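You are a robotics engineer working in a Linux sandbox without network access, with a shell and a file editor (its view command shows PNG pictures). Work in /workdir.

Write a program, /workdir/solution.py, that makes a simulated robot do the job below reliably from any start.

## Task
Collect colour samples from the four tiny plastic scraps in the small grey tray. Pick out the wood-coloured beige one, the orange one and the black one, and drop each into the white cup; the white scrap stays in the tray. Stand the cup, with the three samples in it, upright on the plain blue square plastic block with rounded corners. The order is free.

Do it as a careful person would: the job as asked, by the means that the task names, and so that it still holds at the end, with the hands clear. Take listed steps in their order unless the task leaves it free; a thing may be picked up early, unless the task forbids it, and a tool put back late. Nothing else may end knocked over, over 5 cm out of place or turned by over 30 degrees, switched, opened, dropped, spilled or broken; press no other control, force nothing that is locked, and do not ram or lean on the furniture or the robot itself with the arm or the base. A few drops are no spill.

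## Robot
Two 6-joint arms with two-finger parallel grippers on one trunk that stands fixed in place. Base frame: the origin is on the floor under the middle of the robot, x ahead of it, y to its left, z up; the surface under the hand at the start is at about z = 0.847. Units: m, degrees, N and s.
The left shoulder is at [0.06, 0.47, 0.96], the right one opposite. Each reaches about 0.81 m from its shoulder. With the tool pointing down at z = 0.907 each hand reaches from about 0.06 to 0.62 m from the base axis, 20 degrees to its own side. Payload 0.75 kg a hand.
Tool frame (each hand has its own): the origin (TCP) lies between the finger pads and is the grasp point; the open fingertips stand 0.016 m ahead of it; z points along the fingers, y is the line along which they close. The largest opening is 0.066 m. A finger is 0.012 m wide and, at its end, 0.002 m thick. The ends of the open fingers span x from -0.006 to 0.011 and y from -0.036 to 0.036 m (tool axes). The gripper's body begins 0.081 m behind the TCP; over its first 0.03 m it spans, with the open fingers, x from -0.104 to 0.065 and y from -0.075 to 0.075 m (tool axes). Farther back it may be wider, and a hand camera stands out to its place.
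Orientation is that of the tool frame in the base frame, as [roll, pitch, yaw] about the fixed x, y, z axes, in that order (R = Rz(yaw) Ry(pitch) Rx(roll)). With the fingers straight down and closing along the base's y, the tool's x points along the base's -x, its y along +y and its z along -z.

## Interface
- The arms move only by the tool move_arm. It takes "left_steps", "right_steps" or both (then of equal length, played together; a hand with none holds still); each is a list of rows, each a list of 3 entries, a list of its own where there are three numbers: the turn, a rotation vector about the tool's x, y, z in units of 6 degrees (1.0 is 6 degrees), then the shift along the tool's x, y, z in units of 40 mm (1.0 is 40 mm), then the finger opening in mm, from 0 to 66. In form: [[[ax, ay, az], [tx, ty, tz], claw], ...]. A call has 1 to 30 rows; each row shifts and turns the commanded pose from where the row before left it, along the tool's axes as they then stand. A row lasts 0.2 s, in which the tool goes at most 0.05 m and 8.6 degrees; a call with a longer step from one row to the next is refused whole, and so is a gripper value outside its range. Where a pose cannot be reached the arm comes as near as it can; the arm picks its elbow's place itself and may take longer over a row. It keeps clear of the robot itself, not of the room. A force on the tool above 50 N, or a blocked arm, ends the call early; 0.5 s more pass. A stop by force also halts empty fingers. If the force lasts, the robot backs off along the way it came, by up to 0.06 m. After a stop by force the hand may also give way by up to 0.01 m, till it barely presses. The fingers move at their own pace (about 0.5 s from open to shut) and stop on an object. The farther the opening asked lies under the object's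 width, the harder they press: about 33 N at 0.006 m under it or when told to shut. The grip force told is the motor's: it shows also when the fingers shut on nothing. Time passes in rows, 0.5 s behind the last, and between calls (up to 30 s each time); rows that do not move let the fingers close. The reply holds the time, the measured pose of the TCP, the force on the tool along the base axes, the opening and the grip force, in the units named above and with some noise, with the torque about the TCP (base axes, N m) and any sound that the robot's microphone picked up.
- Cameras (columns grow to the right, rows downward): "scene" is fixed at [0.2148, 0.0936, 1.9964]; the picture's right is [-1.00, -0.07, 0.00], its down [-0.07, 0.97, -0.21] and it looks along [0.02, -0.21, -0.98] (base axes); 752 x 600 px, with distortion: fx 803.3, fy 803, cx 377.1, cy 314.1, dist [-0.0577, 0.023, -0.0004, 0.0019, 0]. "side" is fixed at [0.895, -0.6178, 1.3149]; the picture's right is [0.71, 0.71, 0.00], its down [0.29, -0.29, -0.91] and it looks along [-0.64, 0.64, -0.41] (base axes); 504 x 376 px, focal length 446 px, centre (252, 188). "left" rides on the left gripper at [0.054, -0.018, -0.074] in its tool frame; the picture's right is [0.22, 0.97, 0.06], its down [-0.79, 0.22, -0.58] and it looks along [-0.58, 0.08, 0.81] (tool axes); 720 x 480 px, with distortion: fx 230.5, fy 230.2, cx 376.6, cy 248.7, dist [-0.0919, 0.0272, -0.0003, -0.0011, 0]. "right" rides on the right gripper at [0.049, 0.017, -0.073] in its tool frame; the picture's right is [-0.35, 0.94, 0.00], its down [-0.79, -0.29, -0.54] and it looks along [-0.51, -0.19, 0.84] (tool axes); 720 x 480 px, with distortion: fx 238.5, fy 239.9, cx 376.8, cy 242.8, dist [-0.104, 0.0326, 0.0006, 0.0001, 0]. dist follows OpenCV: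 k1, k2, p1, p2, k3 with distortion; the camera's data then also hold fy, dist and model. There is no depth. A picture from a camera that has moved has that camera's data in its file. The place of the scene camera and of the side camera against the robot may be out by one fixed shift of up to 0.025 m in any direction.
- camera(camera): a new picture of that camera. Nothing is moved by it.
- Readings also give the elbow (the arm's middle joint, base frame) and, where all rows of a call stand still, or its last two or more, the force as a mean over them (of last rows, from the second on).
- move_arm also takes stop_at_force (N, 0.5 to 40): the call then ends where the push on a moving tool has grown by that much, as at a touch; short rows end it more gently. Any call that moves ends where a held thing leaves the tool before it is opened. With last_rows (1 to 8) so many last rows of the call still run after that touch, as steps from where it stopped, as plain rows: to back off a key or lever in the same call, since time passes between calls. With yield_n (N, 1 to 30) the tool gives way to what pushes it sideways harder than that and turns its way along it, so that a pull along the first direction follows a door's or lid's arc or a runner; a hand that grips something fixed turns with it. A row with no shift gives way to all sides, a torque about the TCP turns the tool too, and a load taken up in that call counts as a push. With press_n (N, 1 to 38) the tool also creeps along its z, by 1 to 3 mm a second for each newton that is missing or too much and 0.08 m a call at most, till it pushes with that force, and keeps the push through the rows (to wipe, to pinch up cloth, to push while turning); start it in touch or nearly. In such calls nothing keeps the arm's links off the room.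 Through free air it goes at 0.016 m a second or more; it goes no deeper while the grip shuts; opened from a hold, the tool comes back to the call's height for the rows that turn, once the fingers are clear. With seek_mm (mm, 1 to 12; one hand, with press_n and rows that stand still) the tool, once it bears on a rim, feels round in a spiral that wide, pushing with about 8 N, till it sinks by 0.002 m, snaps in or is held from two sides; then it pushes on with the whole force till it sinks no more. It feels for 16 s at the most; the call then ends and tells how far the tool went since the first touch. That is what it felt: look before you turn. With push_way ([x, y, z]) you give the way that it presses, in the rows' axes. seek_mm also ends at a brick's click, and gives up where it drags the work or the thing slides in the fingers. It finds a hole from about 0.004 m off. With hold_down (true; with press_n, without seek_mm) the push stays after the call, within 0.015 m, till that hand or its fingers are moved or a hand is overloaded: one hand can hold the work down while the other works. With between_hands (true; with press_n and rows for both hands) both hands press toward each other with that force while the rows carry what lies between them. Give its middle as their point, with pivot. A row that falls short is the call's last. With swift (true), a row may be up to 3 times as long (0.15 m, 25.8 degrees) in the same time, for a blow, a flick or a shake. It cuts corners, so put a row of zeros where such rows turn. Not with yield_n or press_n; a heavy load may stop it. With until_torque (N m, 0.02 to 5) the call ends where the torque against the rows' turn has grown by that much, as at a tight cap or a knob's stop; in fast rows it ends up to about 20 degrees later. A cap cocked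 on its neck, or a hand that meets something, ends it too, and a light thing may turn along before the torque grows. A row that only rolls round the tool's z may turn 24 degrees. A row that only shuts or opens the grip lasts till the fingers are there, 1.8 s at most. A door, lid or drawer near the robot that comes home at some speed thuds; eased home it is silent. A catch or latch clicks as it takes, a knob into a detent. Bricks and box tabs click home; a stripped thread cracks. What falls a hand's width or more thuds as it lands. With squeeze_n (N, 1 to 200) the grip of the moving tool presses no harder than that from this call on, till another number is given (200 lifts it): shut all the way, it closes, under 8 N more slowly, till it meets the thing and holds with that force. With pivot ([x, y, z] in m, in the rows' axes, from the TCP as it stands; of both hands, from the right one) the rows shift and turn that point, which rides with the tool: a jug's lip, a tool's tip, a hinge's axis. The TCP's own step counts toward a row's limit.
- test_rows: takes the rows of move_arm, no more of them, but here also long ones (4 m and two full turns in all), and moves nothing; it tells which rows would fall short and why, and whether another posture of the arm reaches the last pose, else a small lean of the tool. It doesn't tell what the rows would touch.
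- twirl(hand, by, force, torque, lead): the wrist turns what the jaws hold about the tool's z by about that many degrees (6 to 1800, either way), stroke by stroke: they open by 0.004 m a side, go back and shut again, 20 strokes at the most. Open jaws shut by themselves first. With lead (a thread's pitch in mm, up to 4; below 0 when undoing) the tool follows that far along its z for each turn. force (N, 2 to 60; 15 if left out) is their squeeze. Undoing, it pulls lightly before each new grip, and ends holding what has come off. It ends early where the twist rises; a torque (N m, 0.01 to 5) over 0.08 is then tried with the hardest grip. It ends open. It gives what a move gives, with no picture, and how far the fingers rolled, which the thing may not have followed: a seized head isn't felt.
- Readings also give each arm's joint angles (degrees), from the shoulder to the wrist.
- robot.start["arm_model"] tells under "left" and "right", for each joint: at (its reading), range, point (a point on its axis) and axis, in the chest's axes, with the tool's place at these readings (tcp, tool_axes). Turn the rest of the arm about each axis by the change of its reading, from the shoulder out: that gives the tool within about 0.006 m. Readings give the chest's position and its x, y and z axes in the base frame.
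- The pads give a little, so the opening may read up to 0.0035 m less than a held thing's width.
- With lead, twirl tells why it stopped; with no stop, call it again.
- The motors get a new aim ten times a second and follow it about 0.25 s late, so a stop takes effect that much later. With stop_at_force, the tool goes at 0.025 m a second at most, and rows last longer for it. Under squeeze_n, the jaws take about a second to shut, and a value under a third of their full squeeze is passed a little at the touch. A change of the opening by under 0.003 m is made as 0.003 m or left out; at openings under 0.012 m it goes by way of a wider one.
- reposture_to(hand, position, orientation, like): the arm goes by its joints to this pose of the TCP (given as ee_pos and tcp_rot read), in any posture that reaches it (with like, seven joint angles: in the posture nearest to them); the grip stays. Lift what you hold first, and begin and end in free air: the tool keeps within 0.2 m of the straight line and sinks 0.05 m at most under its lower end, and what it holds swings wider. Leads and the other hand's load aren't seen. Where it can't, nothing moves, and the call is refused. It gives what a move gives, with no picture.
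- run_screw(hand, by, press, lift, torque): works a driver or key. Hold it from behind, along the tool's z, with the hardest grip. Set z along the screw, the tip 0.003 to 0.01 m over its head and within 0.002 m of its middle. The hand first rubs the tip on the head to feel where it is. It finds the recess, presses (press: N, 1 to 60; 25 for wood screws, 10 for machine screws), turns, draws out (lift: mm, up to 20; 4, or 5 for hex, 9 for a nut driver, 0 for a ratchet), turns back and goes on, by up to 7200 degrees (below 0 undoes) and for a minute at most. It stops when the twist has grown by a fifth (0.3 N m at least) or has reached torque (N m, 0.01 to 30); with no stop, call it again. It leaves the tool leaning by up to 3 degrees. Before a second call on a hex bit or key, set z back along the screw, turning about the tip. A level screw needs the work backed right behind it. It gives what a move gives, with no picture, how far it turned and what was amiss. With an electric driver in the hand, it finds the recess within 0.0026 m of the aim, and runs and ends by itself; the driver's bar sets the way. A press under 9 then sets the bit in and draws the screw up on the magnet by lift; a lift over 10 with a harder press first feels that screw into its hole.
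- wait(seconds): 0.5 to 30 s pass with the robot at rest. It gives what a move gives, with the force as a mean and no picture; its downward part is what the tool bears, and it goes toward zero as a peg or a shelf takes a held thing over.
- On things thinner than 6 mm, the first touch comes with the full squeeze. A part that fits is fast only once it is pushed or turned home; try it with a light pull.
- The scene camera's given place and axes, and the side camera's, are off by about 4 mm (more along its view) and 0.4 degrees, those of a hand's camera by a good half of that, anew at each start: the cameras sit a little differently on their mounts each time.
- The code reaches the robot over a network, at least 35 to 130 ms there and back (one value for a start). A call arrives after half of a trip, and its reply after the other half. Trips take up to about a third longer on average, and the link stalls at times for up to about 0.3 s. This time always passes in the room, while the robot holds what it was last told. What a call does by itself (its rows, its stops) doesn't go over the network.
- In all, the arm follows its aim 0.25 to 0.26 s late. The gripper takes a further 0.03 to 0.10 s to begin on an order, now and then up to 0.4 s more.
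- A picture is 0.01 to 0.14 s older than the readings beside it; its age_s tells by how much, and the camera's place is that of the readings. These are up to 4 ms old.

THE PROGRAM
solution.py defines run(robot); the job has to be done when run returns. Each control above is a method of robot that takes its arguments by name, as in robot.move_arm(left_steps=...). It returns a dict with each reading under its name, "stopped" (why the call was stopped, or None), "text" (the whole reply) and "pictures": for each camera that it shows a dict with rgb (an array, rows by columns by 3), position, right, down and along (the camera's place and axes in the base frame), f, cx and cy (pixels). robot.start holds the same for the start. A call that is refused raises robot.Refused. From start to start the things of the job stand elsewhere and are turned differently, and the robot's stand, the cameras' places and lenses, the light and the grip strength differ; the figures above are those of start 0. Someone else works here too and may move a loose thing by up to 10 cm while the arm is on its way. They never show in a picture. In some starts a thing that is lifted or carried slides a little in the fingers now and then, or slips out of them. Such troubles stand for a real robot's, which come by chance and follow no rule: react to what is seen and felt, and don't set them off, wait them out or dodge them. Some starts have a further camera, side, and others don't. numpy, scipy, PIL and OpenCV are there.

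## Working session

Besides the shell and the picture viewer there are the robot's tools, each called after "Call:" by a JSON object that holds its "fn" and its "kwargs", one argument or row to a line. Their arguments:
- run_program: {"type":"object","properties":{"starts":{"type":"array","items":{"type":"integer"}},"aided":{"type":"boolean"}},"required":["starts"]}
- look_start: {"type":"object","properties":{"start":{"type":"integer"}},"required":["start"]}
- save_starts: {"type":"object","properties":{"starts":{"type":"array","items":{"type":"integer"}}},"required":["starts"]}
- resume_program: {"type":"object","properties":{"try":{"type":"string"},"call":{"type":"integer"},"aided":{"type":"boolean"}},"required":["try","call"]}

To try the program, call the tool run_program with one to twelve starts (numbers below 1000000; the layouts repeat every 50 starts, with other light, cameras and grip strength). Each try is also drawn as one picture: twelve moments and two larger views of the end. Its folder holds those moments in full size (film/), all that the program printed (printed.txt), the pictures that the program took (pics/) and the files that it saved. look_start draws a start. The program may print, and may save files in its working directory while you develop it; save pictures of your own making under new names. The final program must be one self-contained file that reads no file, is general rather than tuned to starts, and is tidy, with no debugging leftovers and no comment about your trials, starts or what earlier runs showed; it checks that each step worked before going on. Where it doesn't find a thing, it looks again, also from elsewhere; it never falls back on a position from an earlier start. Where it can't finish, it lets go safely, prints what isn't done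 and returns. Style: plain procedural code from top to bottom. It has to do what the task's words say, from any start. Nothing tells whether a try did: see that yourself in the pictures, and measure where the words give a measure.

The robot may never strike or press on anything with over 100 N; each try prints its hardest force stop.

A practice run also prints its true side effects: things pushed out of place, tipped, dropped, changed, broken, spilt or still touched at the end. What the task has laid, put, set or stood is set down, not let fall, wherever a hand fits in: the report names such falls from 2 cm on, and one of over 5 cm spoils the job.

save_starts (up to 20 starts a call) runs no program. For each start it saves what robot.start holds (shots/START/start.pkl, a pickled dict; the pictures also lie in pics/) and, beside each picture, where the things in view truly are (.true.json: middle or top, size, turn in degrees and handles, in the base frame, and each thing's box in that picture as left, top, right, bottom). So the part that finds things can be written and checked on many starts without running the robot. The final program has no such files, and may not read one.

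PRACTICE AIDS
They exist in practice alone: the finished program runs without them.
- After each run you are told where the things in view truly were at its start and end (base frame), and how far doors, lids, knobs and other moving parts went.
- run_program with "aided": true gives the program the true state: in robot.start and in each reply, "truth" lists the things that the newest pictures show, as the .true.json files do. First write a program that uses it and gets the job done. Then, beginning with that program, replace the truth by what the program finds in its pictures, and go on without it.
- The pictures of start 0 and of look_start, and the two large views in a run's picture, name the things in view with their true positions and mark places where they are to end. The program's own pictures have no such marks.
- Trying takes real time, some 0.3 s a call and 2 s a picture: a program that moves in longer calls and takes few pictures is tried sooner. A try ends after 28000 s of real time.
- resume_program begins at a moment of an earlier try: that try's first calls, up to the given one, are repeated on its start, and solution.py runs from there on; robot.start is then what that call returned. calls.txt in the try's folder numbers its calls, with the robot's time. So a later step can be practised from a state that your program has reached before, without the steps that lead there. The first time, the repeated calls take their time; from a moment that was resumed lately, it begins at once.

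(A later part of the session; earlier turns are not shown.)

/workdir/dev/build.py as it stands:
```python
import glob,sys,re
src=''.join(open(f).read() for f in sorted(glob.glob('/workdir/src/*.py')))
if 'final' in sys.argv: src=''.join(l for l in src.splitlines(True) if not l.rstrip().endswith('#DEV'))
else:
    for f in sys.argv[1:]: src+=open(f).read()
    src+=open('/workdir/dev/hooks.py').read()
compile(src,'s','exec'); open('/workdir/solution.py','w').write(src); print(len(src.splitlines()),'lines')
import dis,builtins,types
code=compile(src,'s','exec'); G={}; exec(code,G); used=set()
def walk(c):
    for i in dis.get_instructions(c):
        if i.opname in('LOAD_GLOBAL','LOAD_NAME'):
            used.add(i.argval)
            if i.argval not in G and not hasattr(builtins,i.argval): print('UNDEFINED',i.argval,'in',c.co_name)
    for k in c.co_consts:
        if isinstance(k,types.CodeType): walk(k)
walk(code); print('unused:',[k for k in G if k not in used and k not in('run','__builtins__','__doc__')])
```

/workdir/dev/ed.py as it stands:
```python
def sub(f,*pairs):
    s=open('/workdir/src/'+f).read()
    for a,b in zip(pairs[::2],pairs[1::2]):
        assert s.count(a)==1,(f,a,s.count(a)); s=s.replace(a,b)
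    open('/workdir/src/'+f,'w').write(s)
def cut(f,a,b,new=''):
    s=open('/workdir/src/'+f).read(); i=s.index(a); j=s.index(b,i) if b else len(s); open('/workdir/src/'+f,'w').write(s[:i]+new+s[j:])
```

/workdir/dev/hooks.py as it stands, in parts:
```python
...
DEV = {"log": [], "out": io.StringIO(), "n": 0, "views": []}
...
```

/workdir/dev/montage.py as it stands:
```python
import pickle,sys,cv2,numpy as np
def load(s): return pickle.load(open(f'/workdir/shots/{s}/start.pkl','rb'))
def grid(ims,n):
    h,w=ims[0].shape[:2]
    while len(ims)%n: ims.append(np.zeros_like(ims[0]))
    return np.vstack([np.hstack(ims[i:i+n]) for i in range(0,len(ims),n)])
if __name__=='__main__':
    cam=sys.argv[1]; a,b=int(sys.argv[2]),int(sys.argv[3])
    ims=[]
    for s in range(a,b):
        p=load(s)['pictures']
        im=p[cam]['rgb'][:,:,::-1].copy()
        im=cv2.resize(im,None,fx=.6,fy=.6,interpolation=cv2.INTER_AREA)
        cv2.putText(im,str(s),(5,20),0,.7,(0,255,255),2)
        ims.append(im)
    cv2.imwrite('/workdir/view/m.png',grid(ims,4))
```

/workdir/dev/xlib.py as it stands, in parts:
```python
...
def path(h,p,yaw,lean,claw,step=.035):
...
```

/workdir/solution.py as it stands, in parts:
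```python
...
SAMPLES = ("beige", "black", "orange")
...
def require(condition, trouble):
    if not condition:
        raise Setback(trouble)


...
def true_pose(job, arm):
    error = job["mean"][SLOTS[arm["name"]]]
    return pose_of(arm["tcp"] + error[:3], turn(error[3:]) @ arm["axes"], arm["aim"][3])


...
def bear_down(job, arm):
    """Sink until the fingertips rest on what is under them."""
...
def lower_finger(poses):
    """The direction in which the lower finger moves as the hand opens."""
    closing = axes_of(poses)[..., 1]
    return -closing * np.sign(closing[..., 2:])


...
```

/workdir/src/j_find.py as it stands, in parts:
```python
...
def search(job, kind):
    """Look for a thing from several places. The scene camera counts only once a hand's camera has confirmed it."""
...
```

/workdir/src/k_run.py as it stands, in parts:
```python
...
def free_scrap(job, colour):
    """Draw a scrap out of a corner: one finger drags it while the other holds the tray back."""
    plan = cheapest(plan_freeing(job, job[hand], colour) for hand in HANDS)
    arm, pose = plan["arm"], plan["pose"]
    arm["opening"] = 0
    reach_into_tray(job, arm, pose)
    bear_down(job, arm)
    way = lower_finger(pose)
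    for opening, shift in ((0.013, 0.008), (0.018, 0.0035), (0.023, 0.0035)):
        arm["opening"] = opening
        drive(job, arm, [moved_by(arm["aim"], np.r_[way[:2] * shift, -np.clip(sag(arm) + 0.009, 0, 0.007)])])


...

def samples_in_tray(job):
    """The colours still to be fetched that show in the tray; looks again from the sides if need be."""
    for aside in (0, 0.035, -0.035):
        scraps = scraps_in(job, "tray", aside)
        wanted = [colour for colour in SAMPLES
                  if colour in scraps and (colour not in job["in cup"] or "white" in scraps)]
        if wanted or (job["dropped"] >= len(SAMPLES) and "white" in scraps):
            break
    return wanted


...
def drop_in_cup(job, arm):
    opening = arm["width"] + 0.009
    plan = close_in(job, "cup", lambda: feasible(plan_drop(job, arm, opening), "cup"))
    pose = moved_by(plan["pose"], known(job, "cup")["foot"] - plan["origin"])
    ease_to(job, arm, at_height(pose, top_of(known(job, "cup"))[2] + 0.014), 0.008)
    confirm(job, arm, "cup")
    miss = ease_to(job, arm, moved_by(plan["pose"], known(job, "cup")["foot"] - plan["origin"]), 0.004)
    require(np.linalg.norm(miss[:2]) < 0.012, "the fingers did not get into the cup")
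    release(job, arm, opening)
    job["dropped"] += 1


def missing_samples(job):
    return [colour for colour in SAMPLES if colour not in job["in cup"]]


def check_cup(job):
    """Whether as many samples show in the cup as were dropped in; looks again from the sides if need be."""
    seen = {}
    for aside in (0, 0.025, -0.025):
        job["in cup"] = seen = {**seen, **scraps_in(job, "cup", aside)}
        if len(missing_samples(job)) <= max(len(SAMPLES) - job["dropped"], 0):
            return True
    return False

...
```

View /workdir/view/m.png

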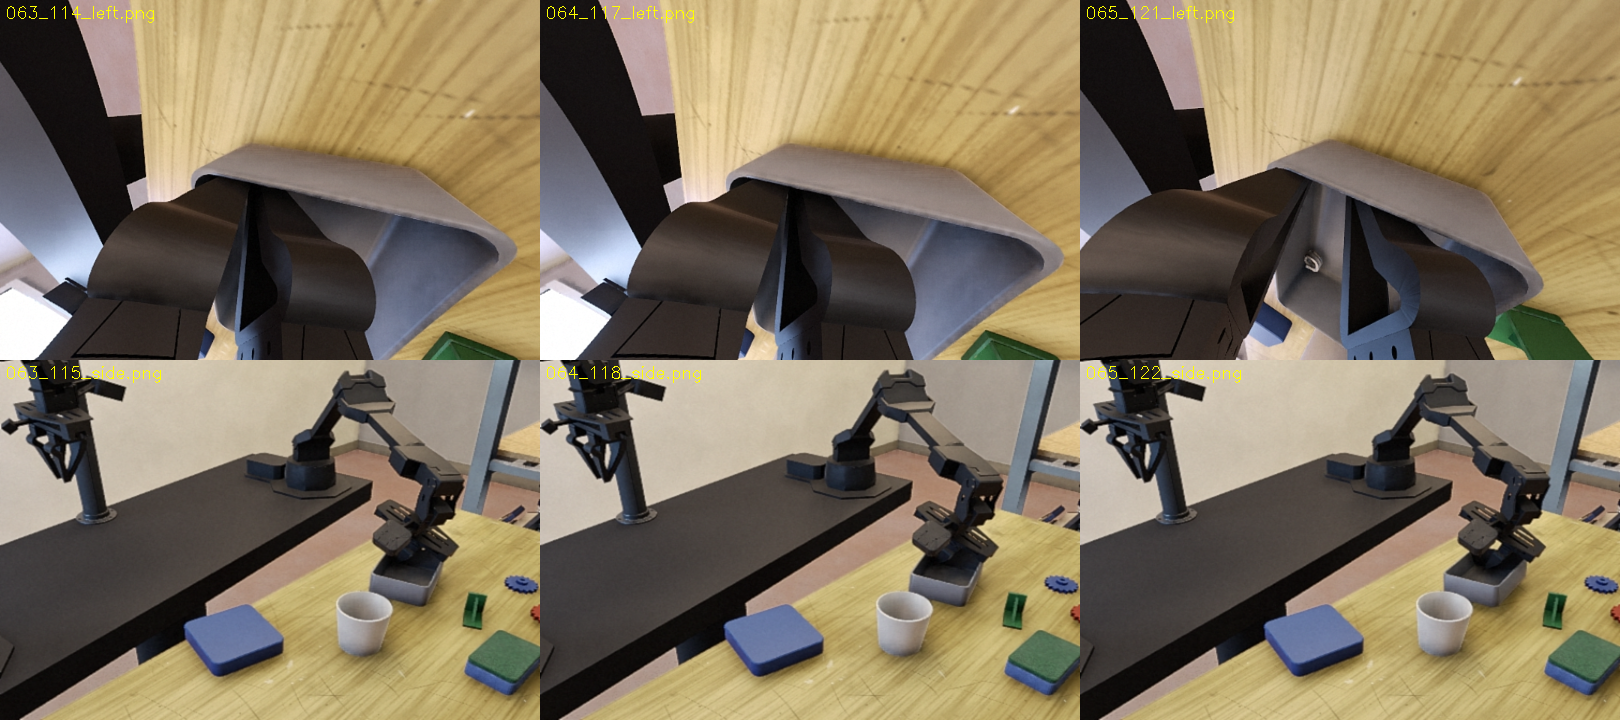

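```bash
cd /workdir && python3 - <<'E'
import glob,re
for f in sorted(glob.glob('runs/*/dev.txt')):
    L=open(f).read().split('\n'); 
    for i,l in enumerate(L):
        if 'bear_down<free_scrap' in l and 'bear_down<free_scrap' not in L[i+1]:
            j=max(k for k in range(i) if 'ease_to<reach_into_tray' in L[k])
            z=lambda s:int(re.search(r'\[-?\d+, -?\d+, (-?\d+)',s).group(1))
            ch=[x for x in L[:i] if 'chose' in x]
            after=[x for x in L[i:] if 'scraps' in x and 'ora' in x][:1]; before=[x for x in L[:i] if 'scraps' in x and 'ora' in x][-1:]
            w=lambda s:re.search(r'whi a\d+ (\(.*?\))',s[0]).group(1) if s else ''
            print(f[5:-8],ch[-1].split()[1] if ch else '?','eased',z(L[j]),L[j+1].split('miss')[-1],'down',z(l),'then',[z(x) for x in L[i+1:i+4]],w(before),w(after))
E
python3 - <<'E'
import sys,os; os.environ['OMP_NUM_THREADS']='1'
sys.path.insert(0,'/workdir/dev')
import glob,re,numpy as np
# phantom and true black areas in the tray, from logged runs
P=[];T=[]
for f in sorted(glob.glob('/workdir/runs/0[3-6]*/dev.txt')):
    t=open(f).read()
    if 'SETBACK' in t or 'release<drop' not in t: continue
    last=None; gone=False; kind=None
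    for l in t.split('\n'):
        if 'chose' in l: last=l.split()[1]
        if 'release<drop' in l and last=='black': gone=True
        m=re.search(r'sees (\w+)',l)
        if m: kind=m.group(1)
        m=re.search(r'scraps .*bla a(\d+)',l)
        if m and kind=='tray': (P if gone else T).append((int(m.group(1)),f[14:-8]))
print(len(P),sorted(P)[-6:]); print(len(T),sorted(T)[:8],np.median([a for a,_ in T]))
E
```

```text
019_start68 orange eased 16  [-0.5 -0.9 -0.3] down 15 then [16, 13, 6] (-49.6 -11.3) (-52.5 -10.2)
031_start168 orange eased 17  [0.3 0.6 0.6] down 14 then [15, 10, 8] (-46.1 -10.2) (-52.2 -10.7)
031_start168 orange eased 13  [-0.3  0.2 -2.5] down 13 then [14, 10, 6] (-51.4 -10.0) (-53.3 -9.3)
038_start268 orange eased 17  [ 0.4 -1.1  1.3] down 15 then [16, 11, 9] (-40.8 -11.0) (-42.0 -12.3)
038_start268 orange eased 16  [ 0.6 -1.9  0.2] down 14 then [11, 6, 7] (-42.0 -12.3) (-45.5 -16.0)
039_start118 ? eased 17  [0.2 0.9 1.2] down 13 then [14, 16, 17] (-44.9 -10.0) (-49.5 -2.3)
039_start168 ? eased 16  [-1.5  2.2  0.3] down 13 then [14, 16, 17] (-45.4 -10.5) (-49.1 -3.2)
039_start18 ? eased 17  [-0.5  0.3  1. ] down 15 then [16, 17, 19] (-44.5 -10.6) (-47.3 -7.0)
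039_start268 ? eased 16  [-0.6  1.1 -0.2] down 15 then [15, 17, 19] (-45.2 -9.9) (-49.4 -8.4)
040_start118 ? eased 17  [0.7 0.8 0.7] down 13 then [15, 16, 17] (-44.9 -9.9) (-49.5 -1.9)
040_start318 ? eased 17  [ 1.6 -1.   1.2] down 14 then [16, 17, 18] (-44.8 -9.6) (-48.8 -4.3)
040_start346 ? eased 16  [-0.5 -0.7  0.2] down 12 then [15, 15, 16] (-47.8 -10.0) (-46.8 -9.4)
040_start368 ? eased 17  [-0.  -1.6  0.9] down 13 then [16, 17, 18] (-45.1 -10.3) (-46.7 -10.5)
041_start268 orange eased 16  [-1.3  0.6 -0.4] down 14 then [17, 18, 19] (-43.6 -9.8) (-45.0 -9.5)
052_start2093 black eased 17  [ 0.7 -0.3  0.7] down 13 then [12, 10, 7] (-45.2 -10.7) (-49.6 -10.1)
052_start2093 black eased 17  [-0.8 -2.   1.3] down 15 then [11, 8, 5] (-49.6 -10.1) (-49.6 -10.0)
82 [(2, '058_start3087'), (3, '031_start166'), (3, '052_start2096'), (10, '052_start2126'), (15, '062_start4026'), (39, '052_start2126')]
66 [(56, '031_start162'), (62, '052_start2093'), (69, '031_start171'), (71, '031_start162'), (77, '031_start171'), (80, '031_start173'), (81, '031_start173'), (83, '031_start171')] 118.0
```

```bash
cd /workdir/dev && python3 - <<'E'
from ed import *
sub('k_run.py','''    bear_down(job, arm)
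    way = lower_finger(pose)
''','''    bear_down(job, arm)
    require(true_pose(job, arm)[2] > pose[2] - 0.007, f"the fingertips do not rest on the {colour} scrap")
    way = lower_finger(pose)
''','''def samples_in_tray(job):
''','''def missing_samples(job):
    return [colour for colour in SAMPLES if colour not in job["in cup"]]


def is_wanted(job, colour):
    """Whether to fetch a colour that shows in the tray. If it shows in the cup too, one of the two is mistaken."""
    delivered = job["tries"][colour] and len(SAMPLES) - len(missing_samples(job)) <= job["dropped"]
    return colour not in job["in cup"] or ("white" in job["in tray"] and not delivered)


def samples_in_tray(job):
''','''        wanted = [colour for colour in SAMPLES
                  if colour in scraps and (colour not in job["in cup"] or "white" in scraps)]
''','''        wanted = [colour for colour in SAMPLES if colour in scraps and is_wanted(job, colour)]
''','''    job["dropped"] += 1


def missing_samples(job):
    return [colour for colour in SAMPLES if colour not in job["in cup"]]
''','''    job["dropped"] += 1
''')
E
cd .. && python3 dev/build.py final && diff dev/final_v4.py solution.py; cat dev/x_false.py
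```

```text
1449 lines
unused: []
1271a1272
>     require(true_pose(job, arm)[2] > pose[2] - 0.007, f"the fingertips do not rest on the {colour} scrap")
1285a1287,1296
> def missing_samples(job):
>     return [colour for colour in SAMPLES if colour not in job["in cup"]]
> 
> 
> def is_wanted(job, colour):
>     """Whether to fetch a colour that shows in the tray. If it shows in the cup too, one of the two is mistaken."""
>     delivered = job["tries"][colour] and len(SAMPLES) - len(missing_samples(job)) <= job["dropped"]
>     return colour not in job["in cup"] or ("white" in job["in tray"] and not delivered)
> 
> 
1290,1291c1301
<         wanted = [colour for colour in SAMPLES
<                   if colour in scraps and (colour not in job["in cup"] or "white" in scraps)]
---
>         wanted = [colour for colour in SAMPLES if colour in scraps and is_wanted(job, colour)]
1359,1362d1368
< 
< 
< def missing_samples(job):
<     return [colour for colour in SAMPLES if colour not in job["in cup"]]


# ---- plant false scene detections
real_survey = survey
PLANT = [1]
def survey(job):
    view = real_survey(job)
    if PLANT[0]:
        PLANT[0] = 0
        t = SLOTS["tray"]
        job["mean"][t[:5]] += [-0.028, 0.015, 1.57, 0.009, -0.004]
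        job["mean"][SLOTS["cup"][:2]] += [0.04, -0.15]
        job["mean"][SLOTS["block"][:2]] = [0.52, -0.45]
        job["seen close"].clear()
    return view
```

```bash
cd /workdir && cat > dev/x_phantom.py <<'E'


# ---- plant a false black scrap in a corner; the first time it is let through to the freeing move
real_find, real_wanted, ONCE = find_scraps, is_wanted, [1]
def find_scraps(view, holder):
    found = real_find(view, holder)
    if holder["kind"] == "tray" and holder["size"][0] > 0.05 and found["black"]["area"] < 45:
        found["black"] = {"at": np.r_[0.010 - holder["size"][0], 0.0085 - holder["size"][1], 0.01], "area": 45}
    return found
def is_wanted(job, colour):
    if ONCE[0] and colour == "black" and job["dropped"] == 3:
        ONCE[0] = 0
        return True
    return real_wanted(job, colour)
E
python3 dev/build.py dev/x_phantom.py
```

```text
1516 lines
unused: ['time']
```

Call:
{"fn": "run_program", "kwargs": {
  "starts": [4026,4018],
  "aided": true
}}

```text
start 4026: the program ran to its end; ended at 200 s after 133 calls; force stops 0; side effects: none; picture: runs/066_start4026/film.png
truly, at the start (base frame, m): purge scrap middle [0.502, 0.149, 0.854], turned -87.0 degrees; desiccant cup middle [0.496, -0.064, 0.882], turned -156.0 degrees; purge scrap middle [0.464, 0.161, 0.854], turned 9.0 degrees; purge scrap middle [0.481, 0.122, 0.854], turned 18.0 degrees; weighing riser top [0.354, -0.176, 0.871], turned 64.0 degrees; weighing riser middle [0.354, -0.176, 0.858], turned 68.0 degrees; purge scrap middle [0.497, 0.094, 0.854], turned -82.0 degrees; scrap tray middle [0.481, 0.135, 0.867], turned -82.0 degrees
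truly, at the end (base frame, m): purge scrap middle [0.365, -0.16, 0.882], turned 59.0 degrees; desiccant cup middle [0.353, -0.174, 0.91], turned -161.0 degrees; purge scrap middle [0.35, -0.192, 0.884], turned 88.0 degrees; weighing riser top [0.354, -0.176, 0.871], turned 64.0 degrees; weighing riser middle [0.354, -0.176, 0.858], turned 68.0 degrees
Setback: the fingertips do not rest on the black scrap
Done.

start 4018: the program ran to its end; ended at 184 s after 157 calls; force stops 0; side effects: none; picture: runs/066_start4018/film.png
truly, at the start (base frame, m): purge scrap middle [0.365, -0.018, 0.86], turned -162.0 degrees; desiccant cup middle [0.421, -0.266, 0.886], turned -37.0 degrees; purge scrap middle [0.361, 0.05, 0.86], turned -149.0 degrees; purge scrap middle [0.393, -0.016, 0.86], turned -57.0 degrees; weighing riser top [0.291, -0.476, 0.88], turned -162.0 degrees; weighing riser middle [0.291, -0.476, 0.865], turned -158.0 degrees; printed clip middle [0.497, -0.52, 0.858], turned 69.0 degrees; filament spool middle [0.531, 0.777, 0.993], turned -38.0 degrees; purge scrap middle [0.375, -0.063, 0.86], turned -104.0 degrees; nail brush middle [0.618, -0.23, 0.867], turned -157.0 degrees; sanding block middle [0.607, -0.444, 0.865], turned -22.0 degrees; sponge middle [0.568, -0.134, 0.866]; scrap tray middle [0.377, -0.016, 0.873], turned -104.0 degrees; printed gear middle [0.599, 0.201, 0.858], turned -53.0 degrees
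truly, at the end (base frame, m): purge scrap middle [0.304, -0.465, 0.892], turned 46.0 degrees; desiccant cup middle [0.294, -0.477, 0.917], turned -70.0 degrees; purge scrap middle [0.292, -0.474, 0.892], turned -31.0 degrees; purge scrap middle [0.277, -0.469, 0.892], turned 58.0 degrees; weighing riser top [0.291, -0.476, 0.88], turned -162.0 degrees; weighing riser middle [0.291, -0.476, 0.865], turned -158.0 degrees; purge scrap middle [0.372, -0.08, 0.86], turned -104.0 degrees; scrap tray middle [0.374, -0.033, 0.873], turned -104.0 degrees
truly, parts that move: dryer heat dial turns from -50 (shut) to 50 (open) degrees: -50 at the start, -50 to -50 on the way, -50 at the end
Setback: the fingertips do not rest on the black scrap
Done.
```

```bash
cd /workdir && python3 dev/build.py final; for d in $(ls -d runs/* | tail -2); do echo $d; grep "chose\|SETBACK\|free_scrap<take" $d/dev.txt | grep -v "reach_into" | cut -c1-130; done
```

```text
1449 lines
unused: []
runs/066_start4018
  chose beige right 0.3
  chose black right 0.4
  chose orange right 54.6
 72 t85 r bear_down<free_scrap<take_from_tray [366, 57, 14, -3, 4, 23] lag [3.  0.7 7.5] F [2, 3, 9] w0.0 g0 
 73 t86 r free_scrap<take_from_tray<collect_samples [368, 51, 11, -3, 5, 23] lag [4.9 2.3 5.8] F [-1, -2, 5] w12.2 g34 
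 74 t87 r free_scrap<take_from_tray<collect_samples [366, 49, 7, -3, 4, 23] lag [3.  3.  4.5] F [3, 4, 6] w18.4 g0 
 75 t89 r free_scrap<take_from_tray<collect_samples [366, 49, 7, -3, 5, 24] lag [3.5 6.6 9.6] F [11, 17, 11] w22.3 g0 
  chose orange right 19.1
  chose black right 71.9
120 t136 r bear_down<free_scrap<take_from_tray [394, -80, 11, 52, 20, -21] lag [2.4 1.5 4.7] F [2, 4, 6] w0.0 g26 
121 t137 r bear_down<free_scrap<take_from_tray [394, -80, 7, 52, 20, -21] lag [2.1 1.6 4.8] F [2, 5, 6] w0.0 g26 
122 t138 r bear_down<free_scrap<take_from_tray [394, -80, 2, 52, 20, -21] lag [2.2 1.8 4.2] F [3, 4, 7] w0.0 g26 
123 t138 r bear_down<free_scrap<take_from_tray [394, -80, 2, 52, 21, -21] lag [2.5 1.6 8. ] F [3, 11, 12] w0.0 g25 
SETBACK the fingertips do not rest on the black scrap
runs/066_start4026
  chose black left 0.0
  chose orange left 0.3
  chose beige left 0.3
  chose black left 70.2
 93 t144 l bear_down<free_scrap<take_from_tray [436, 182, 12, -97, -21, 7] lag [ -0.9   3.2 -17.3] F [18, -12, 0] w0.0 g19 
 94 t145 l bear_down<free_scrap<take_from_tray [436, 183, 7, -97, -21, 7] lag [ -0.7   3.6 -15. ] F [16, -11, 1] w0.0 g18 
 95 t146 l bear_down<free_scrap<take_from_tray [437, 182, 3, -97, -20, 7] lag [  0.3   3.1 -11.6] F [10, -6, 1] w0.0 g19 
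 96 t147 l bear_down<free_scrap<take_from_tray [438, 182, 1, -97, -20, 7] lag [ 1.1  2.7 -6.5] F [9, -7, 4] w0.0 g19 
 97 t148 l bear_down<free_scrap<take_from_tray [438, 181, 0, -98, -20, 7] lag [ 1.4  2.2 -1.2] F [14, -10, 12] w0.0 g19 
 98 t148 l bear_down<free_scrap<take_from_tray [438, 181, 0, -98, -20, 6] lag [1.7 2.  1.7] F [16, -10, 15] w0.0 g19 
SETBACK the fingertips do not rest on the black scrap
```

```bash
cd /workdir && python3 dev/build.py final && cp solution.py dev/final_v5.py; grep -c "DEV\|dev_\|dbg\|truth\|open(" solution.py; awk 'length>120' solution.py | wc -l
```

```text
1449 lines
unused: []
0
0
```

Call:
{"fn": "run_program", "kwargs": {
  "starts": [4036,4037,4038,4039,4040,4041,4042,4043,4044,4045,4046,4047]
}}

```text
start 4036: the program ran to its end; ended at 155 s after 113 calls; force stops 0; side effects: none; picture: runs/067_start4036/film.png
truly, at the start (base frame, m): purge scrap middle [0.41, 0.183, 0.852], turned -82.0 degrees; desiccant cup middle [0.493, 0.067, 0.88], turned -128.0 degrees; purge scrap middle [0.459, 0.175, 0.852], turned -132.0 degrees; purge scrap middle [0.425, 0.221, 0.852], turned -101.0 degrees; weighing riser top [0.457, -0.175, 0.87], turned 13.0 degrees; scrap tray middle [0.44, 0.187, 0.864], turned -113.0 degrees; purge scrap middle [0.431, 0.141, 0.852], turned -113.0 degrees; weighing riser middle [0.457, -0.175, 0.857], turned 17.0 degrees; sponge middle [0.616, -0.045, 0.859]; printed gear middle [0.631, 0.249, 0.851], turned -123.0 degrees; printed gear middle [0.63, 0.151, 0.851], turned 127.0 degrees; nail brush middle [0.625, -0.191, 0.86], turned -180.0 degrees
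truly, at the end (base frame, m): purge scrap middle [0.465, -0.191, 0.881], turned -103.0 degrees; desiccant cup middle [0.458, -0.174, 0.908], turned -144.0 degrees; purge scrap middle [0.472, -0.172, 0.882], turned -69.0 degrees; purge scrap middle [0.462, -0.159, 0.882], turned 4.0 degrees; weighing riser top [0.457, -0.175, 0.87], turned 13.0 degrees; scrap tray middle [0.439, 0.189, 0.864], turned -114.0 degrees; purge scrap middle [0.429, 0.143, 0.852], turned -114.0 degrees; weighing riser middle [0.457, -0.175, 0.857], turned 17.0 degrees
truly, parts that move: printer nine bed slides from -220 (shut) to 24 (open) mm: -120 at the start, -120 to -120 on the way, -120 at the end
Done.

start 4037: the program ran to its end; ended at 166 s after 115 calls; force stops 0; side effects: none; picture: runs/067_start4037/film.png
truly, at the start (base frame, m): purge scrap middle [0.476, 0.124, 0.85], turned 93.0 degrees; desiccant cup middle [0.534, -0.037, 0.878], turned 77.0 degrees; purge scrap middle [0.433, 0.157, 0.85], turned 124.0 degrees; purge scrap middle [0.45, 0.102, 0.85], turned -167.0 degrees; weighing riser top [0.489, -0.178, 0.869], turned 68.0 degrees; filament spool middle [0.528, 0.72, 0.984], turned -95.0 degrees; weighing riser middle [0.489, -0.178, 0.855], turned 72.0 degrees; scrap tray middle [0.453, 0.116, 0.861], turned -98.0 degrees; filament spool middle [0.558, 1.025, 0.984], turned -54.0 degrees; printed bracket middle [0.627, -0.059, 0.862], turned -2.0 degrees; printed gear middle [0.567, 0.076, 0.849], turned -56.0 degrees
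truly, at the end (base frame, m): purge scrap middle [0.494, -0.167, 0.881], turned -101.0 degrees; desiccant cup middle [0.489, -0.18, 0.907], turned 60.0 degrees; purge scrap middle [0.493, -0.188, 0.879], turned 76.0 degrees; purge scrap middle [0.506, -0.179, 0.879], turned -91.0 degrees; weighing riser top [0.489, -0.178, 0.869], turned 68.0 degrees; scrap tray middle [0.453, 0.125, 0.861], turned -98.0 degrees
truly, parts that move: printer nine bed slides from -220 (shut) to 24 (open) mm: -120 at the start, -120 to -120 on the way, -120 at the end
Done.

start 4038: the program ran to its end; ended at 164 s after 119 calls; force stops 0; side effects: none; picture: runs/067_start4038/film.png
truly, at the start (base frame, m): purge scrap middle [0.392, 0.186, 0.853], turned 21.0 degrees; desiccant cup middle [0.495, 0.054, 0.879], turned -8.0 degrees; purge scrap middle [0.425, 0.223, 0.853], turned 31.0 degrees; purge scrap middle [0.4, 0.241, 0.853], turned -48.0 degrees; weighing riser top [0.454, -0.232, 0.874], turned -132.0 degrees; scrap tray middle [0.423, 0.206, 0.866], turned -88.0 degrees; purge scrap middle [0.435, 0.164, 0.853], turned -88.0 degrees; printed bracket middle [0.533, -0.111, 0.864], turned -26.0 degrees; weighing riser middle [0.454, -0.232, 0.859], turned -128.0 degrees; printed gear middle [0.593, 0.027, 0.852], turned -104.0 degrees; sponge middle [0.597, -0.245, 0.86]
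truly, at the end (base frame, m): purge scrap middle [0.471, -0.231, 0.885], turned 169.0 degrees; desiccant cup middle [0.454, -0.234, 0.91], turned -25.0 degrees; purge scrap middle [0.469, -0.244, 0.885], turned 147.0 degrees; purge scrap middle [0.452, -0.249, 0.885], turned 163.0 degrees; weighing riser top [0.454, -0.232, 0.874], turned -132.0 degrees; scrap tray middle [0.422, 0.209, 0.866], turned -88.0 degrees; purge scrap middle [0.434, 0.166, 0.853], turned -88.0 degrees; weighing riser middle [0.454, -0.232, 0.859], turned -128.0 degrees
truly, parts that move: printer nine screen turns from -12 (shut) to 25 (open) degrees: -0 at the start, -0 to -0 on the way, -0 at the end; printer nine bed slides from -220 (shut) to 24 (open) mm: -120 at the start, -120 to -120 on the way, -120 at the end
Done.

start 4039: the program ran to its end; ended at 164 s after 119 calls; force stops 0; side effects: none; picture: runs/067_start4039/film.png
truly, at the start (base frame, m): purge scrap middle [0.366, 0.009, 0.858], turned 10.0 degrees; desiccant cup middle [0.438, -0.13, 0.884], turned -113.0 degrees; purge scrap middle [0.392, 0.074, 0.858], turned 102.0 degrees; purge scrap middle [0.401, 0.032, 0.858], turned 36.0 degrees; weighing riser top [0.333, -0.451, 0.88], turned -118.0 degrees; scrap tray middle [0.382, 0.029, 0.869], turned -96.0 degrees; purge scrap middle [0.387, -0.021, 0.858], turned -96.0 degrees; weighing riser middle [0.333, -0.451, 0.864], turned -114.0 degrees; sponge middle [0.602, -0.286, 0.864]; printed bracket middle [0.577, -0.064, 0.867], turned -37.0 degrees; printed gear middle [0.632, 0.117, 0.856], turned -54.0 degrees; printed gear middle [0.641, -0.031, 0.856], turned 91.0 degrees
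truly, at the end (base frame, m): purge scrap middle [0.337, -0.436, 0.89], turned 75.0 degrees; desiccant cup middle [0.331, -0.452, 0.916], turned -147.0 degrees; purge scrap middle [0.348, -0.449, 0.891], turned -67.0 degrees; purge scrap middle [0.323, -0.46, 0.89], turned -61.0 degrees; weighing riser top [0.333, -0.451, 0.88], turned -118.0 degrees; weighing riser middle [0.333, -0.451, 0.864], turned -114.0 degrees; scrap tray middle [0.383, 0.036, 0.869], turned -97.0 degrees; purge scrap middle [0.388, -0.015, 0.858], turned -97.0 degrees
Done.

start 4040: the program ran to its end; ended at 175 s after 116 calls; force stops 0; side effects: none; picture: runs/067_start4040/film.png
truly, at the start (base frame, m): purge scrap middle [0.374, 0.085, 0.854], turned -69.0 degrees; desiccant cup middle [0.459, -0.119, 0.881], turned -60.0 degrees; purge scrap middle [0.423, 0.091, 0.854], turned -74.0 degrees; purge scrap middle [0.408, 0.135, 0.854], turned -135.0 degrees; weighing riser top [0.342, -0.194, 0.875], turned 86.0 degrees; weighing riser middle [0.342, -0.194, 0.86], turned 90.0 degrees; scrap tray middle [0.403, 0.091, 0.866], turned -93.0 degrees; purge scrap middle [0.412, 0.044, 0.854], turned -93.0 degrees; printed bracket middle [0.551, 0.016, 0.865], turned -15.0 degrees; nail brush middle [0.632, -0.232, 0.861], turned -80.0 degrees; printed gear middle [0.586, 0.149, 0.852], turned -100.0 degrees; sponge middle [0.638, -0.081, 0.86]; printed gear middle [0.564, 0.272, 0.852], turned -105.0 degrees; printed clip middle [0.529, -0.435, 0.852], turned 63.0 degrees
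truly, at the end (base frame, m): purge scrap middle [0.347, -0.192, 0.887], turned -33.0 degrees; desiccant cup middle [0.344, -0.195, 0.912], turned -52.0 degrees; purge scrap middle [0.353, -0.178, 0.887], turned 145.0 degrees; purge scrap middle [0.328, -0.206, 0.887], turned 122.0 degrees; weighing riser top [0.342, -0.194, 0.875], turned 86.0 degrees; weighing riser middle [0.342, -0.194, 0.86], turned 90.0 degrees; scrap tray middle [0.403, 0.091, 0.866], turned -93.0 degrees; purge scrap middle [0.412, 0.044, 0.854], turned -93.0 degrees
Done.

start 4041: the program ran to its end; ended at 143 s after 111 calls; force stops 0; side effects: none; picture: runs/067_start4041/film.png
truly, at the start (base frame, m): purge scrap middle [0.433, -0.157, 0.859], turned -160.0 degrees; desiccant cup middle [0.286, 0.058, 0.886], turned -163.0 degrees; purge scrap middle [0.417, -0.181, 0.859], turned 24.0 degrees; purge scrap middle [0.447, -0.183, 0.859], turned -155.0 degrees; weighing riser top [0.349, 0.282, 0.879], turned 104.0 degrees; scrap tray middle [0.446, -0.181, 0.872], turned -103.0 degrees; weighing riser middle [0.349, 0.282, 0.864], turned 108.0 degrees; purge scrap middle [0.445, -0.225, 0.859], turned -103.0 degrees; printed gear middle [0.491, 0.285, 0.857], turned -65.0 degrees; sponge middle [0.573, -0.063, 0.865]; printed bracket middle [0.6, 0.062, 0.869], turned 45.0 degrees; nail brush middle [0.62, -0.18, 0.866], turned -125.0 degrees; printed gear middle [0.609, 0.233, 0.857], turned -75.0 degrees
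truly, at the end (base frame, m): purge scrap middle [0.332, 0.279, 0.889], turned 138.0 degrees; desiccant cup middle [0.346, 0.281, 0.916], turned -135.0 degrees; purge scrap middle [0.359, 0.281, 0.89], turned -116.0 degrees; purge scrap middle [0.351, 0.265, 0.89], turned -90.0 degrees; weighing riser top [0.349, 0.282, 0.879], turned 104.0 degrees; weighing riser middle [0.349, 0.282, 0.864], turned 108.0 degrees; scrap tray middle [0.441, -0.187, 0.872], turned -103.0 degrees; purge scrap middle [0.441, -0.23, 0.859], turned -103.0 degrees
truly, parts that move: dryer heat dial turns from -50 (shut) to 50 (open) degrees: -50 at the start, -50 to -50 on the way, -50 at the end
Done.

start 4042: the program ran to its end; ended at 149 s after 115 calls; force stops 0; side effects: none; picture: runs/067_start4042/film.png
truly, at the start (base frame, m): purge scrap middle [0.349, 0.101, 0.855], turned 103.0 degrees; desiccant cup middle [0.341, -0.016, 0.881], turned -49.0 degrees; purge scrap middle [0.386, 0.112, 0.855], turned 58.0 degrees; purge scrap middle [0.368, 0.132, 0.855], turned 11.0 degrees; weighing riser top [0.355, -0.32, 0.874], turned -128.0 degrees; scrap tray middle [0.363, 0.11, 0.868], turned -92.0 degrees; purge scrap middle [0.37, 0.065, 0.855], turned -92.0 degrees; weighing riser middle [0.355, -0.32, 0.86], turned -124.0 degrees; printed gear middle [0.48, 0.226, 0.853], turned -135.0 degrees; sponge middle [0.523, -0.075, 0.862]; printed bracket middle [0.597, 0.116, 0.867], turned 23.0 degrees; printed gear middle [0.6, 0.204, 0.853], turned 161.0 degrees
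truly, at the end (base frame, m): purge scrap middle [0.342, -0.32, 0.885], turned -22.0 degrees; desiccant cup middle [0.356, -0.322, 0.91], turned -83.0 degrees; purge scrap middle [0.354, -0.31, 0.884], turned 64.0 degrees; purge scrap middle [0.366, -0.334, 0.884], turned 9.0 degrees; weighing riser top [0.355, -0.32, 0.874], turned -128.0 degrees; scrap tray middle [0.36, 0.118, 0.868], turned -91.0 degrees; weighing riser middle [0.355, -0.32, 0.86], turned -124.0 degrees; purge scrap middle [0.369, 0.073, 0.855], turned -91.0 degrees; printed gear middle [0.48, 0.226, 0.853], turned -135.0 degrees
truly, parts that move: printer nine bed slides from -220 (shut) to 24 (open) mm: -120 at the start, -120 to -120 on the way, -120 at the end; dryer heat dial turns from -50 (shut) to 50 (open) degrees: -50 at the start, -50 to -50 on the way, -50 at the end
Done.

start 4043: the program ran to its end; ended at 191 s after 138 calls; force stops 0; side effects: none; picture: runs/067_start4043/film.png
truly, at the start (base frame, m): purge scrap middle [0.456, 0.059, 0.854], turned 53.0 degrees; desiccant cup middle [0.35, -0.079, 0.882], turned -59.0 degrees; purge scrap middle [0.43, 0.05, 0.854], turned -147.0 degrees; purge scrap middle [0.432, 0.109, 0.854], turned 141.0 degrees; weighing riser top [0.407, -0.265, 0.873], turned 83.0 degrees; scrap tray middle [0.456, 0.049, 0.866], turned -96.0 degrees; purge scrap middle [0.462, 0.003, 0.854], turned -96.0 degrees; weighing riser middle [0.407, -0.265, 0.859], turned 87.0 degrees; printed gear middle [0.577, -0.049, 0.852], turned -152.0 degrees
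truly, at the end (base frame, m): purge scrap middle [0.412, -0.249, 0.885], turned -52.0 degrees; desiccant cup middle [0.408, -0.266, 0.91], turned -85.0 degrees; purge scrap middle [0.42, -0.262, 0.884], turned 20.0 degrees; purge scrap middle [0.389, -0.264, 0.883], turned -161.0 degrees; weighing riser top [0.407, -0.265, 0.873], turned 83.0 degrees; weighing riser middle [0.407, -0.265, 0.859], turned 87.0 degrees
Done.

start 4044: the program ran to its end; ended at 160 s after 116 calls; force stops 0; side effects: none; picture: runs/067_start4044/film.png
truly, at the start (base frame, m): purge scrap middle [0.431, 0.162, 0.864], turned 162.0 degrees; desiccant cup middle [0.526, 0.014, 0.89], turned 88.0 degrees; purge scrap middle [0.474, 0.183, 0.864], turned -73.0 degrees; purge scrap middle [0.412, 0.198, 0.864], turned -160.0 degrees; weighing riser top [0.443, -0.104, 0.885], turned 94.0 degrees; scrap tray middle [0.445, 0.177, 0.875], turned -66.0 degrees; weighing riser middle [0.443, -0.104, 0.87], turned 98.0 degrees; purge scrap middle [0.472, 0.141, 0.864], turned -66.0 degrees; printed gear middle [0.604, 0.223, 0.862], turned -104.0 degrees; printed gear middle [0.622, 0.096, 0.862], turned -173.0 degrees; sponge middle [0.627, -0.11, 0.871]; printed bracket middle [0.629, 0.002, 0.875], turned 33.0 degrees
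truly, at the end (base frame, m): purge scrap middle [0.433, -0.092, 0.895], turned 100.0 degrees; desiccant cup middle [0.441, -0.105, 0.921], turned 89.0 degrees; purge scrap middle [0.45, -0.12, 0.895], turned -124.0 degrees; purge scrap middle [0.427, -0.109, 0.897], turned -154.0 degrees; weighing riser top [0.443, -0.104, 0.885], turned 94.0 degrees; scrap tray middle [0.434, 0.202, 0.875], turned -65.0 degrees; weighing riser middle [0.443, -0.104, 0.87], turned 98.0 degrees; purge scrap middle [0.462, 0.162, 0.864], turned -66.0 degrees
truly, parts that move: printer nine bed slides from -220 (shut) to 24 (open) mm: -120 at the start, -120 to -120 on the way, -120 at the end
Done.

start 4045: the program ran to its end; ended at 150 s after 117 calls; force stops 0; side effects: none; picture: runs/067_start4045/film.png
truly, at the start (base frame, m): purge scrap middle [0.328, 0.275, 0.866], turned 28.0 degrees; desiccant cup middle [0.357, 0.017, 0.896], turned 27.0 degrees; purge scrap middle [0.354, 0.292, 0.866], turned 97.0 degrees; purge scrap middle [0.338, 0.336, 0.866], turned -170.0 degrees; weighing riser top [0.45, -0.169, 0.887], turned 149.0 degrees; scrap tray middle [0.347, 0.3, 0.878], turned -79.0 degrees; purge scrap middle [0.365, 0.26, 0.866], turned -79.0 degrees; printed gear middle [0.52, 0.259, 0.864], turned -67.0 degrees; printer nine screen middle [0.641, 0.244, 1.313], turned to -0.0 degrees (shut -12.0, open 25.0); sanding block middle [0.567, -0.418, 0.871], turned -34.0 degrees; printed clip middle [0.572, -0.519, 0.864], turned 97.0 degrees; printed gear middle [0.605, 0.119, 0.864], turned -34.0 degrees; nail brush middle [0.566, -0.278, 0.873], turned -128.0 degrees; printed bracket middle [0.595, 0.021, 0.877], turned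 -21.0 degrees; job card middle [0.578, -0.651, 0.866], turned -83.0 degrees; weighing riser middle [0.45, -0.169, 0.871], turned 153.0 degrees
truly, at the end (base frame, m): purge scrap middle [0.445, -0.17, 0.899], turned 125.0 degrees; desiccant cup middle [0.448, -0.167, 0.927], turned 10.0 degrees; purge scrap middle [0.456, -0.184, 0.898], turned 107.0 degrees; weighing riser top [0.45, -0.169, 0.887], turned 149.0 degrees; scrap tray middle [0.349, 0.319, 0.878], turned -79.0 degrees; purge scrap middle [0.365, 0.274, 0.866], turned -80.0 degrees; weighing riser middle [0.45, -0.169, 0.871], turned 153.0 degrees
truly, parts that move: printer nine screen turns from -12 (shut) to 25 (open) degrees: -0 at the start, -0 to -0 on the way, -0 at the end
Done.

start 4046: the program ran to its end; ended at 744 s after 414 calls; force stops 0; side effects: bracket was pushed out of place; picture: runs/067_start4046/film.png
truly, at the start (base frame, m): purge scrap middle [0.407, 0.104, 0.854], turned -153.0 degrees; desiccant cup middle [0.495, -0.188, 0.879], turned 169.0 degrees; purge scrap middle [0.448, 0.093, 0.854], turned -109.0 degrees; purge scrap middle [0.447, 0.047, 0.854], turned -93.0 degrees; weighing riser top [0.447, -0.296, 0.876], turned -139.0 degrees; scrap tray middle [0.44, 0.067, 0.867], turned -88.0 degrees; purge scrap middle [0.451, 0.02, 0.854], turned -88.0 degrees; weighing riser middle [0.447, -0.296, 0.86], turned -135.0 degrees; sponge middle [0.594, -0.221, 0.86]; printed gear middle [0.644, 0.093, 0.852], turned 39.0 degrees; printed bracket middle [0.651, -0.107, 0.865], turned 1.0 degrees
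truly, at the end (base frame, m): desiccant cup middle [0.439, -0.284, 0.911], turned 137.0 degrees; purge scrap middle [0.457, -0.286, 0.887], turned 98.0 degrees; purge scrap middle [0.431, -0.3, 0.887], turned 71.0 degrees; weighing riser top [0.434, -0.286, 0.876], turned -140.0 degrees; printed bracket middle [0.433, -0.274, 0.912], turned 124.0 degrees; weighing riser middle [0.434, -0.286, 0.86], turned -136.0 degrees; scrap tray middle [0.438, 0.067, 0.867], turned -87.0 degrees
truly, parts that move: printer nine screen turns from -12 (shut) to 25 (open) degrees: -0 at the start, -0 to -0 on the way, -0 at the end; printer nine bed slides from -220 (shut) to 24 (open) mm: -120 at the start, -120 to -120 on the way, -120 at the end
Setback: a sample does not show in the cup
Setback: a sample does not show in the cup
Setback: the stray scrap is not in the fingers
Setback: the stray scrap is not in the fingers
Setback: the stray scrap is not in the fingers
Setback: the stray scrap is not in the fingers
Setback: the stray scrap is not in the fingers
Setback: the stray scrap is not in the fingers
Setback: the stray scrap is not in the fingers
Setback: the stray scrap is not in the fingers
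Setback: the stray scrap is not in the fingers
Setback: the cup does not show under the hand
Setback: the cup does not show under the hand
Done.

start 4047: the program ran to its end; ended at 161 s after 118 calls; force stops 0; side effects: none; picture: runs/067_start4047/film.png
truly, at the start (base frame, m): purge scrap middle [0.417, 0.245, 0.864], turned 146.0 degrees; desiccant cup middle [0.492, 0.067, 0.889], turned 172.0 degrees; purge scrap middle [0.459, 0.243, 0.864], turned 19.0 degrees; purge scrap middle [0.454, 0.175, 0.864], turned -29.0 degrees; weighing riser top [0.419, -0.076, 0.883], turned 24.0 degrees; weighing riser middle [0.419, -0.076, 0.869], turned 28.0 degrees; scrap tray middle [0.458, 0.202, 0.877], turned -76.0 degrees; purge scrap middle [0.479, 0.157, 0.864], turned -76.0 degrees; printed gear middle [0.575, 0.19, 0.862], turned 155.0 degrees; printed gear middle [0.552, 0.33, 0.862], turned -36.0 degrees; sponge middle [0.609, -0.073, 0.87]; printed bracket middle [0.625, 0.122, 0.873], turned -1.0 degrees
truly, at the end (base frame, m): purge scrap middle [0.42, -0.093, 0.895], turned 163.0 degrees; desiccant cup middle [0.419, -0.078, 0.919], turned 153.0 degrees; purge scrap middle [0.406, -0.067, 0.893], turned 108.0 degrees; purge scrap middle [0.422, -0.068, 0.893], turned 162.0 degrees; weighing riser top [0.419, -0.076, 0.883], turned 24.0 degrees; scrap tray middle [0.454, 0.198, 0.877], turned -78.0 degrees; weighing riser middle [0.419, -0.076, 0.869], turned 28.0 degrees; purge scrap middle [0.475, 0.154, 0.864], turned -77.0 degrees
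truly, parts that move: printer nine bed slides from -220 (shut) to 24 (open) mm: -120 at the start, -120 to -120 on the way, -120 at the end
Done.
```

```bash
cd /workdir && ls runs/067_start4046 && cat runs/067_start4046/printed.txt && ls runs/067_start4046/pics | grep -v json | tr '\n' ' ' | head -c 6000; cat dev/raw.py
```

```text
calls.txt
film
film.png
pics
printed.txt
solution.py
Setback: a sample does not show in the cup
Setback: a sample does not show in the cup
Setback: the stray scrap is not in the fingers
Setback: the stray scrap is not in the fingers
Setback: the stray scrap is not in the fingers
Setback: the stray scrap is not in the fingers
Setback: the stray scrap is not in the fingers
Setback: the stray scrap is not in the fingers
Setback: the stray scrap is not in the fingers
Setback: the stray scrap is not in the fingers
Setback: the stray scrap is not in the fingers
Setback: the cup does not show under the hand
Setback: the cup does not show under the hand
Done.
000_left.png 000_right.png 000_scene.png 000_side.png 004_scene.png 006_left.png 009_left.png 013_right.png 017_right.png 020_right.png 029_right.png 032_right.png 041_right.png 044_right.png 047_right.png 050_right.png 053_right.png 062_right.png 065_right.png 073_right.png 076_right.png 078_right.png 081_scene.png 083_left.png 086_scene.png 088_right.png 093_right.png 100_right.png 122_right.png 124_right.png 128_left.png 131_left.png 135_left.png 144_left.png 147_left.png 154_left.png 156_left.png 160_right.png 162_scene.png 164_left.png 166_scene.png 169_right.png 185_scene.png 187_left.png 189_scene.png 192_right.png 208_scene.png 210_left.png 212_scene.png 215_right.png 231_scene.png 233_left.png 235_scene.png 238_right.png 254_scene.png 256_left.png 258_scene.png 261_right.png 278_right.png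 281_right.png 284_right.png 290_right.png 305_right.png 307_right.png 309_right.png 311_right.png 313_scene.png 315_left.png 317_scene.png 319_right.png 331_scene.png 333_left.png 335_scene.png 338_right.png 350_scene.png 352_left.png 354_scene.png 357_right.png 371_scene.png 373_left.png 375_scene.png 378_right.png 397_scene.png 399_left.png 401_scene.png 404_right.png 417_right.png 422_right.png 424_scene.png 426_right.png 429_right.png 431_scene.png 433_right.png 436_right.png 444_right.png 446_right.png 448_right.png 450_right.png 452_right.png 454_right.png 457_scene.png import sys,cv2
sys.path.insert(0,'/workdir/dev')
from montage import grid
d=sys.argv[1]; sc=float(sys.argv[3]); ims=[]
import glob
for n in sys.argv[4:]:
    f=glob.glob(f'/workdir/runs/{d}/pics/{int(n):03d}_*.png')[0]
    im=cv2.resize(cv2.imread(f),(int(720*sc),int(480*sc)),interpolation=cv2.INTER_AREA)
    cv2.putText(im,f.split('/')[-1],(5,18),0,.55,(0,255,255),1); ims.append(im)
cv2.imwrite('/workdir/view/m.png',grid(ims,int(sys.argv[2])))
```

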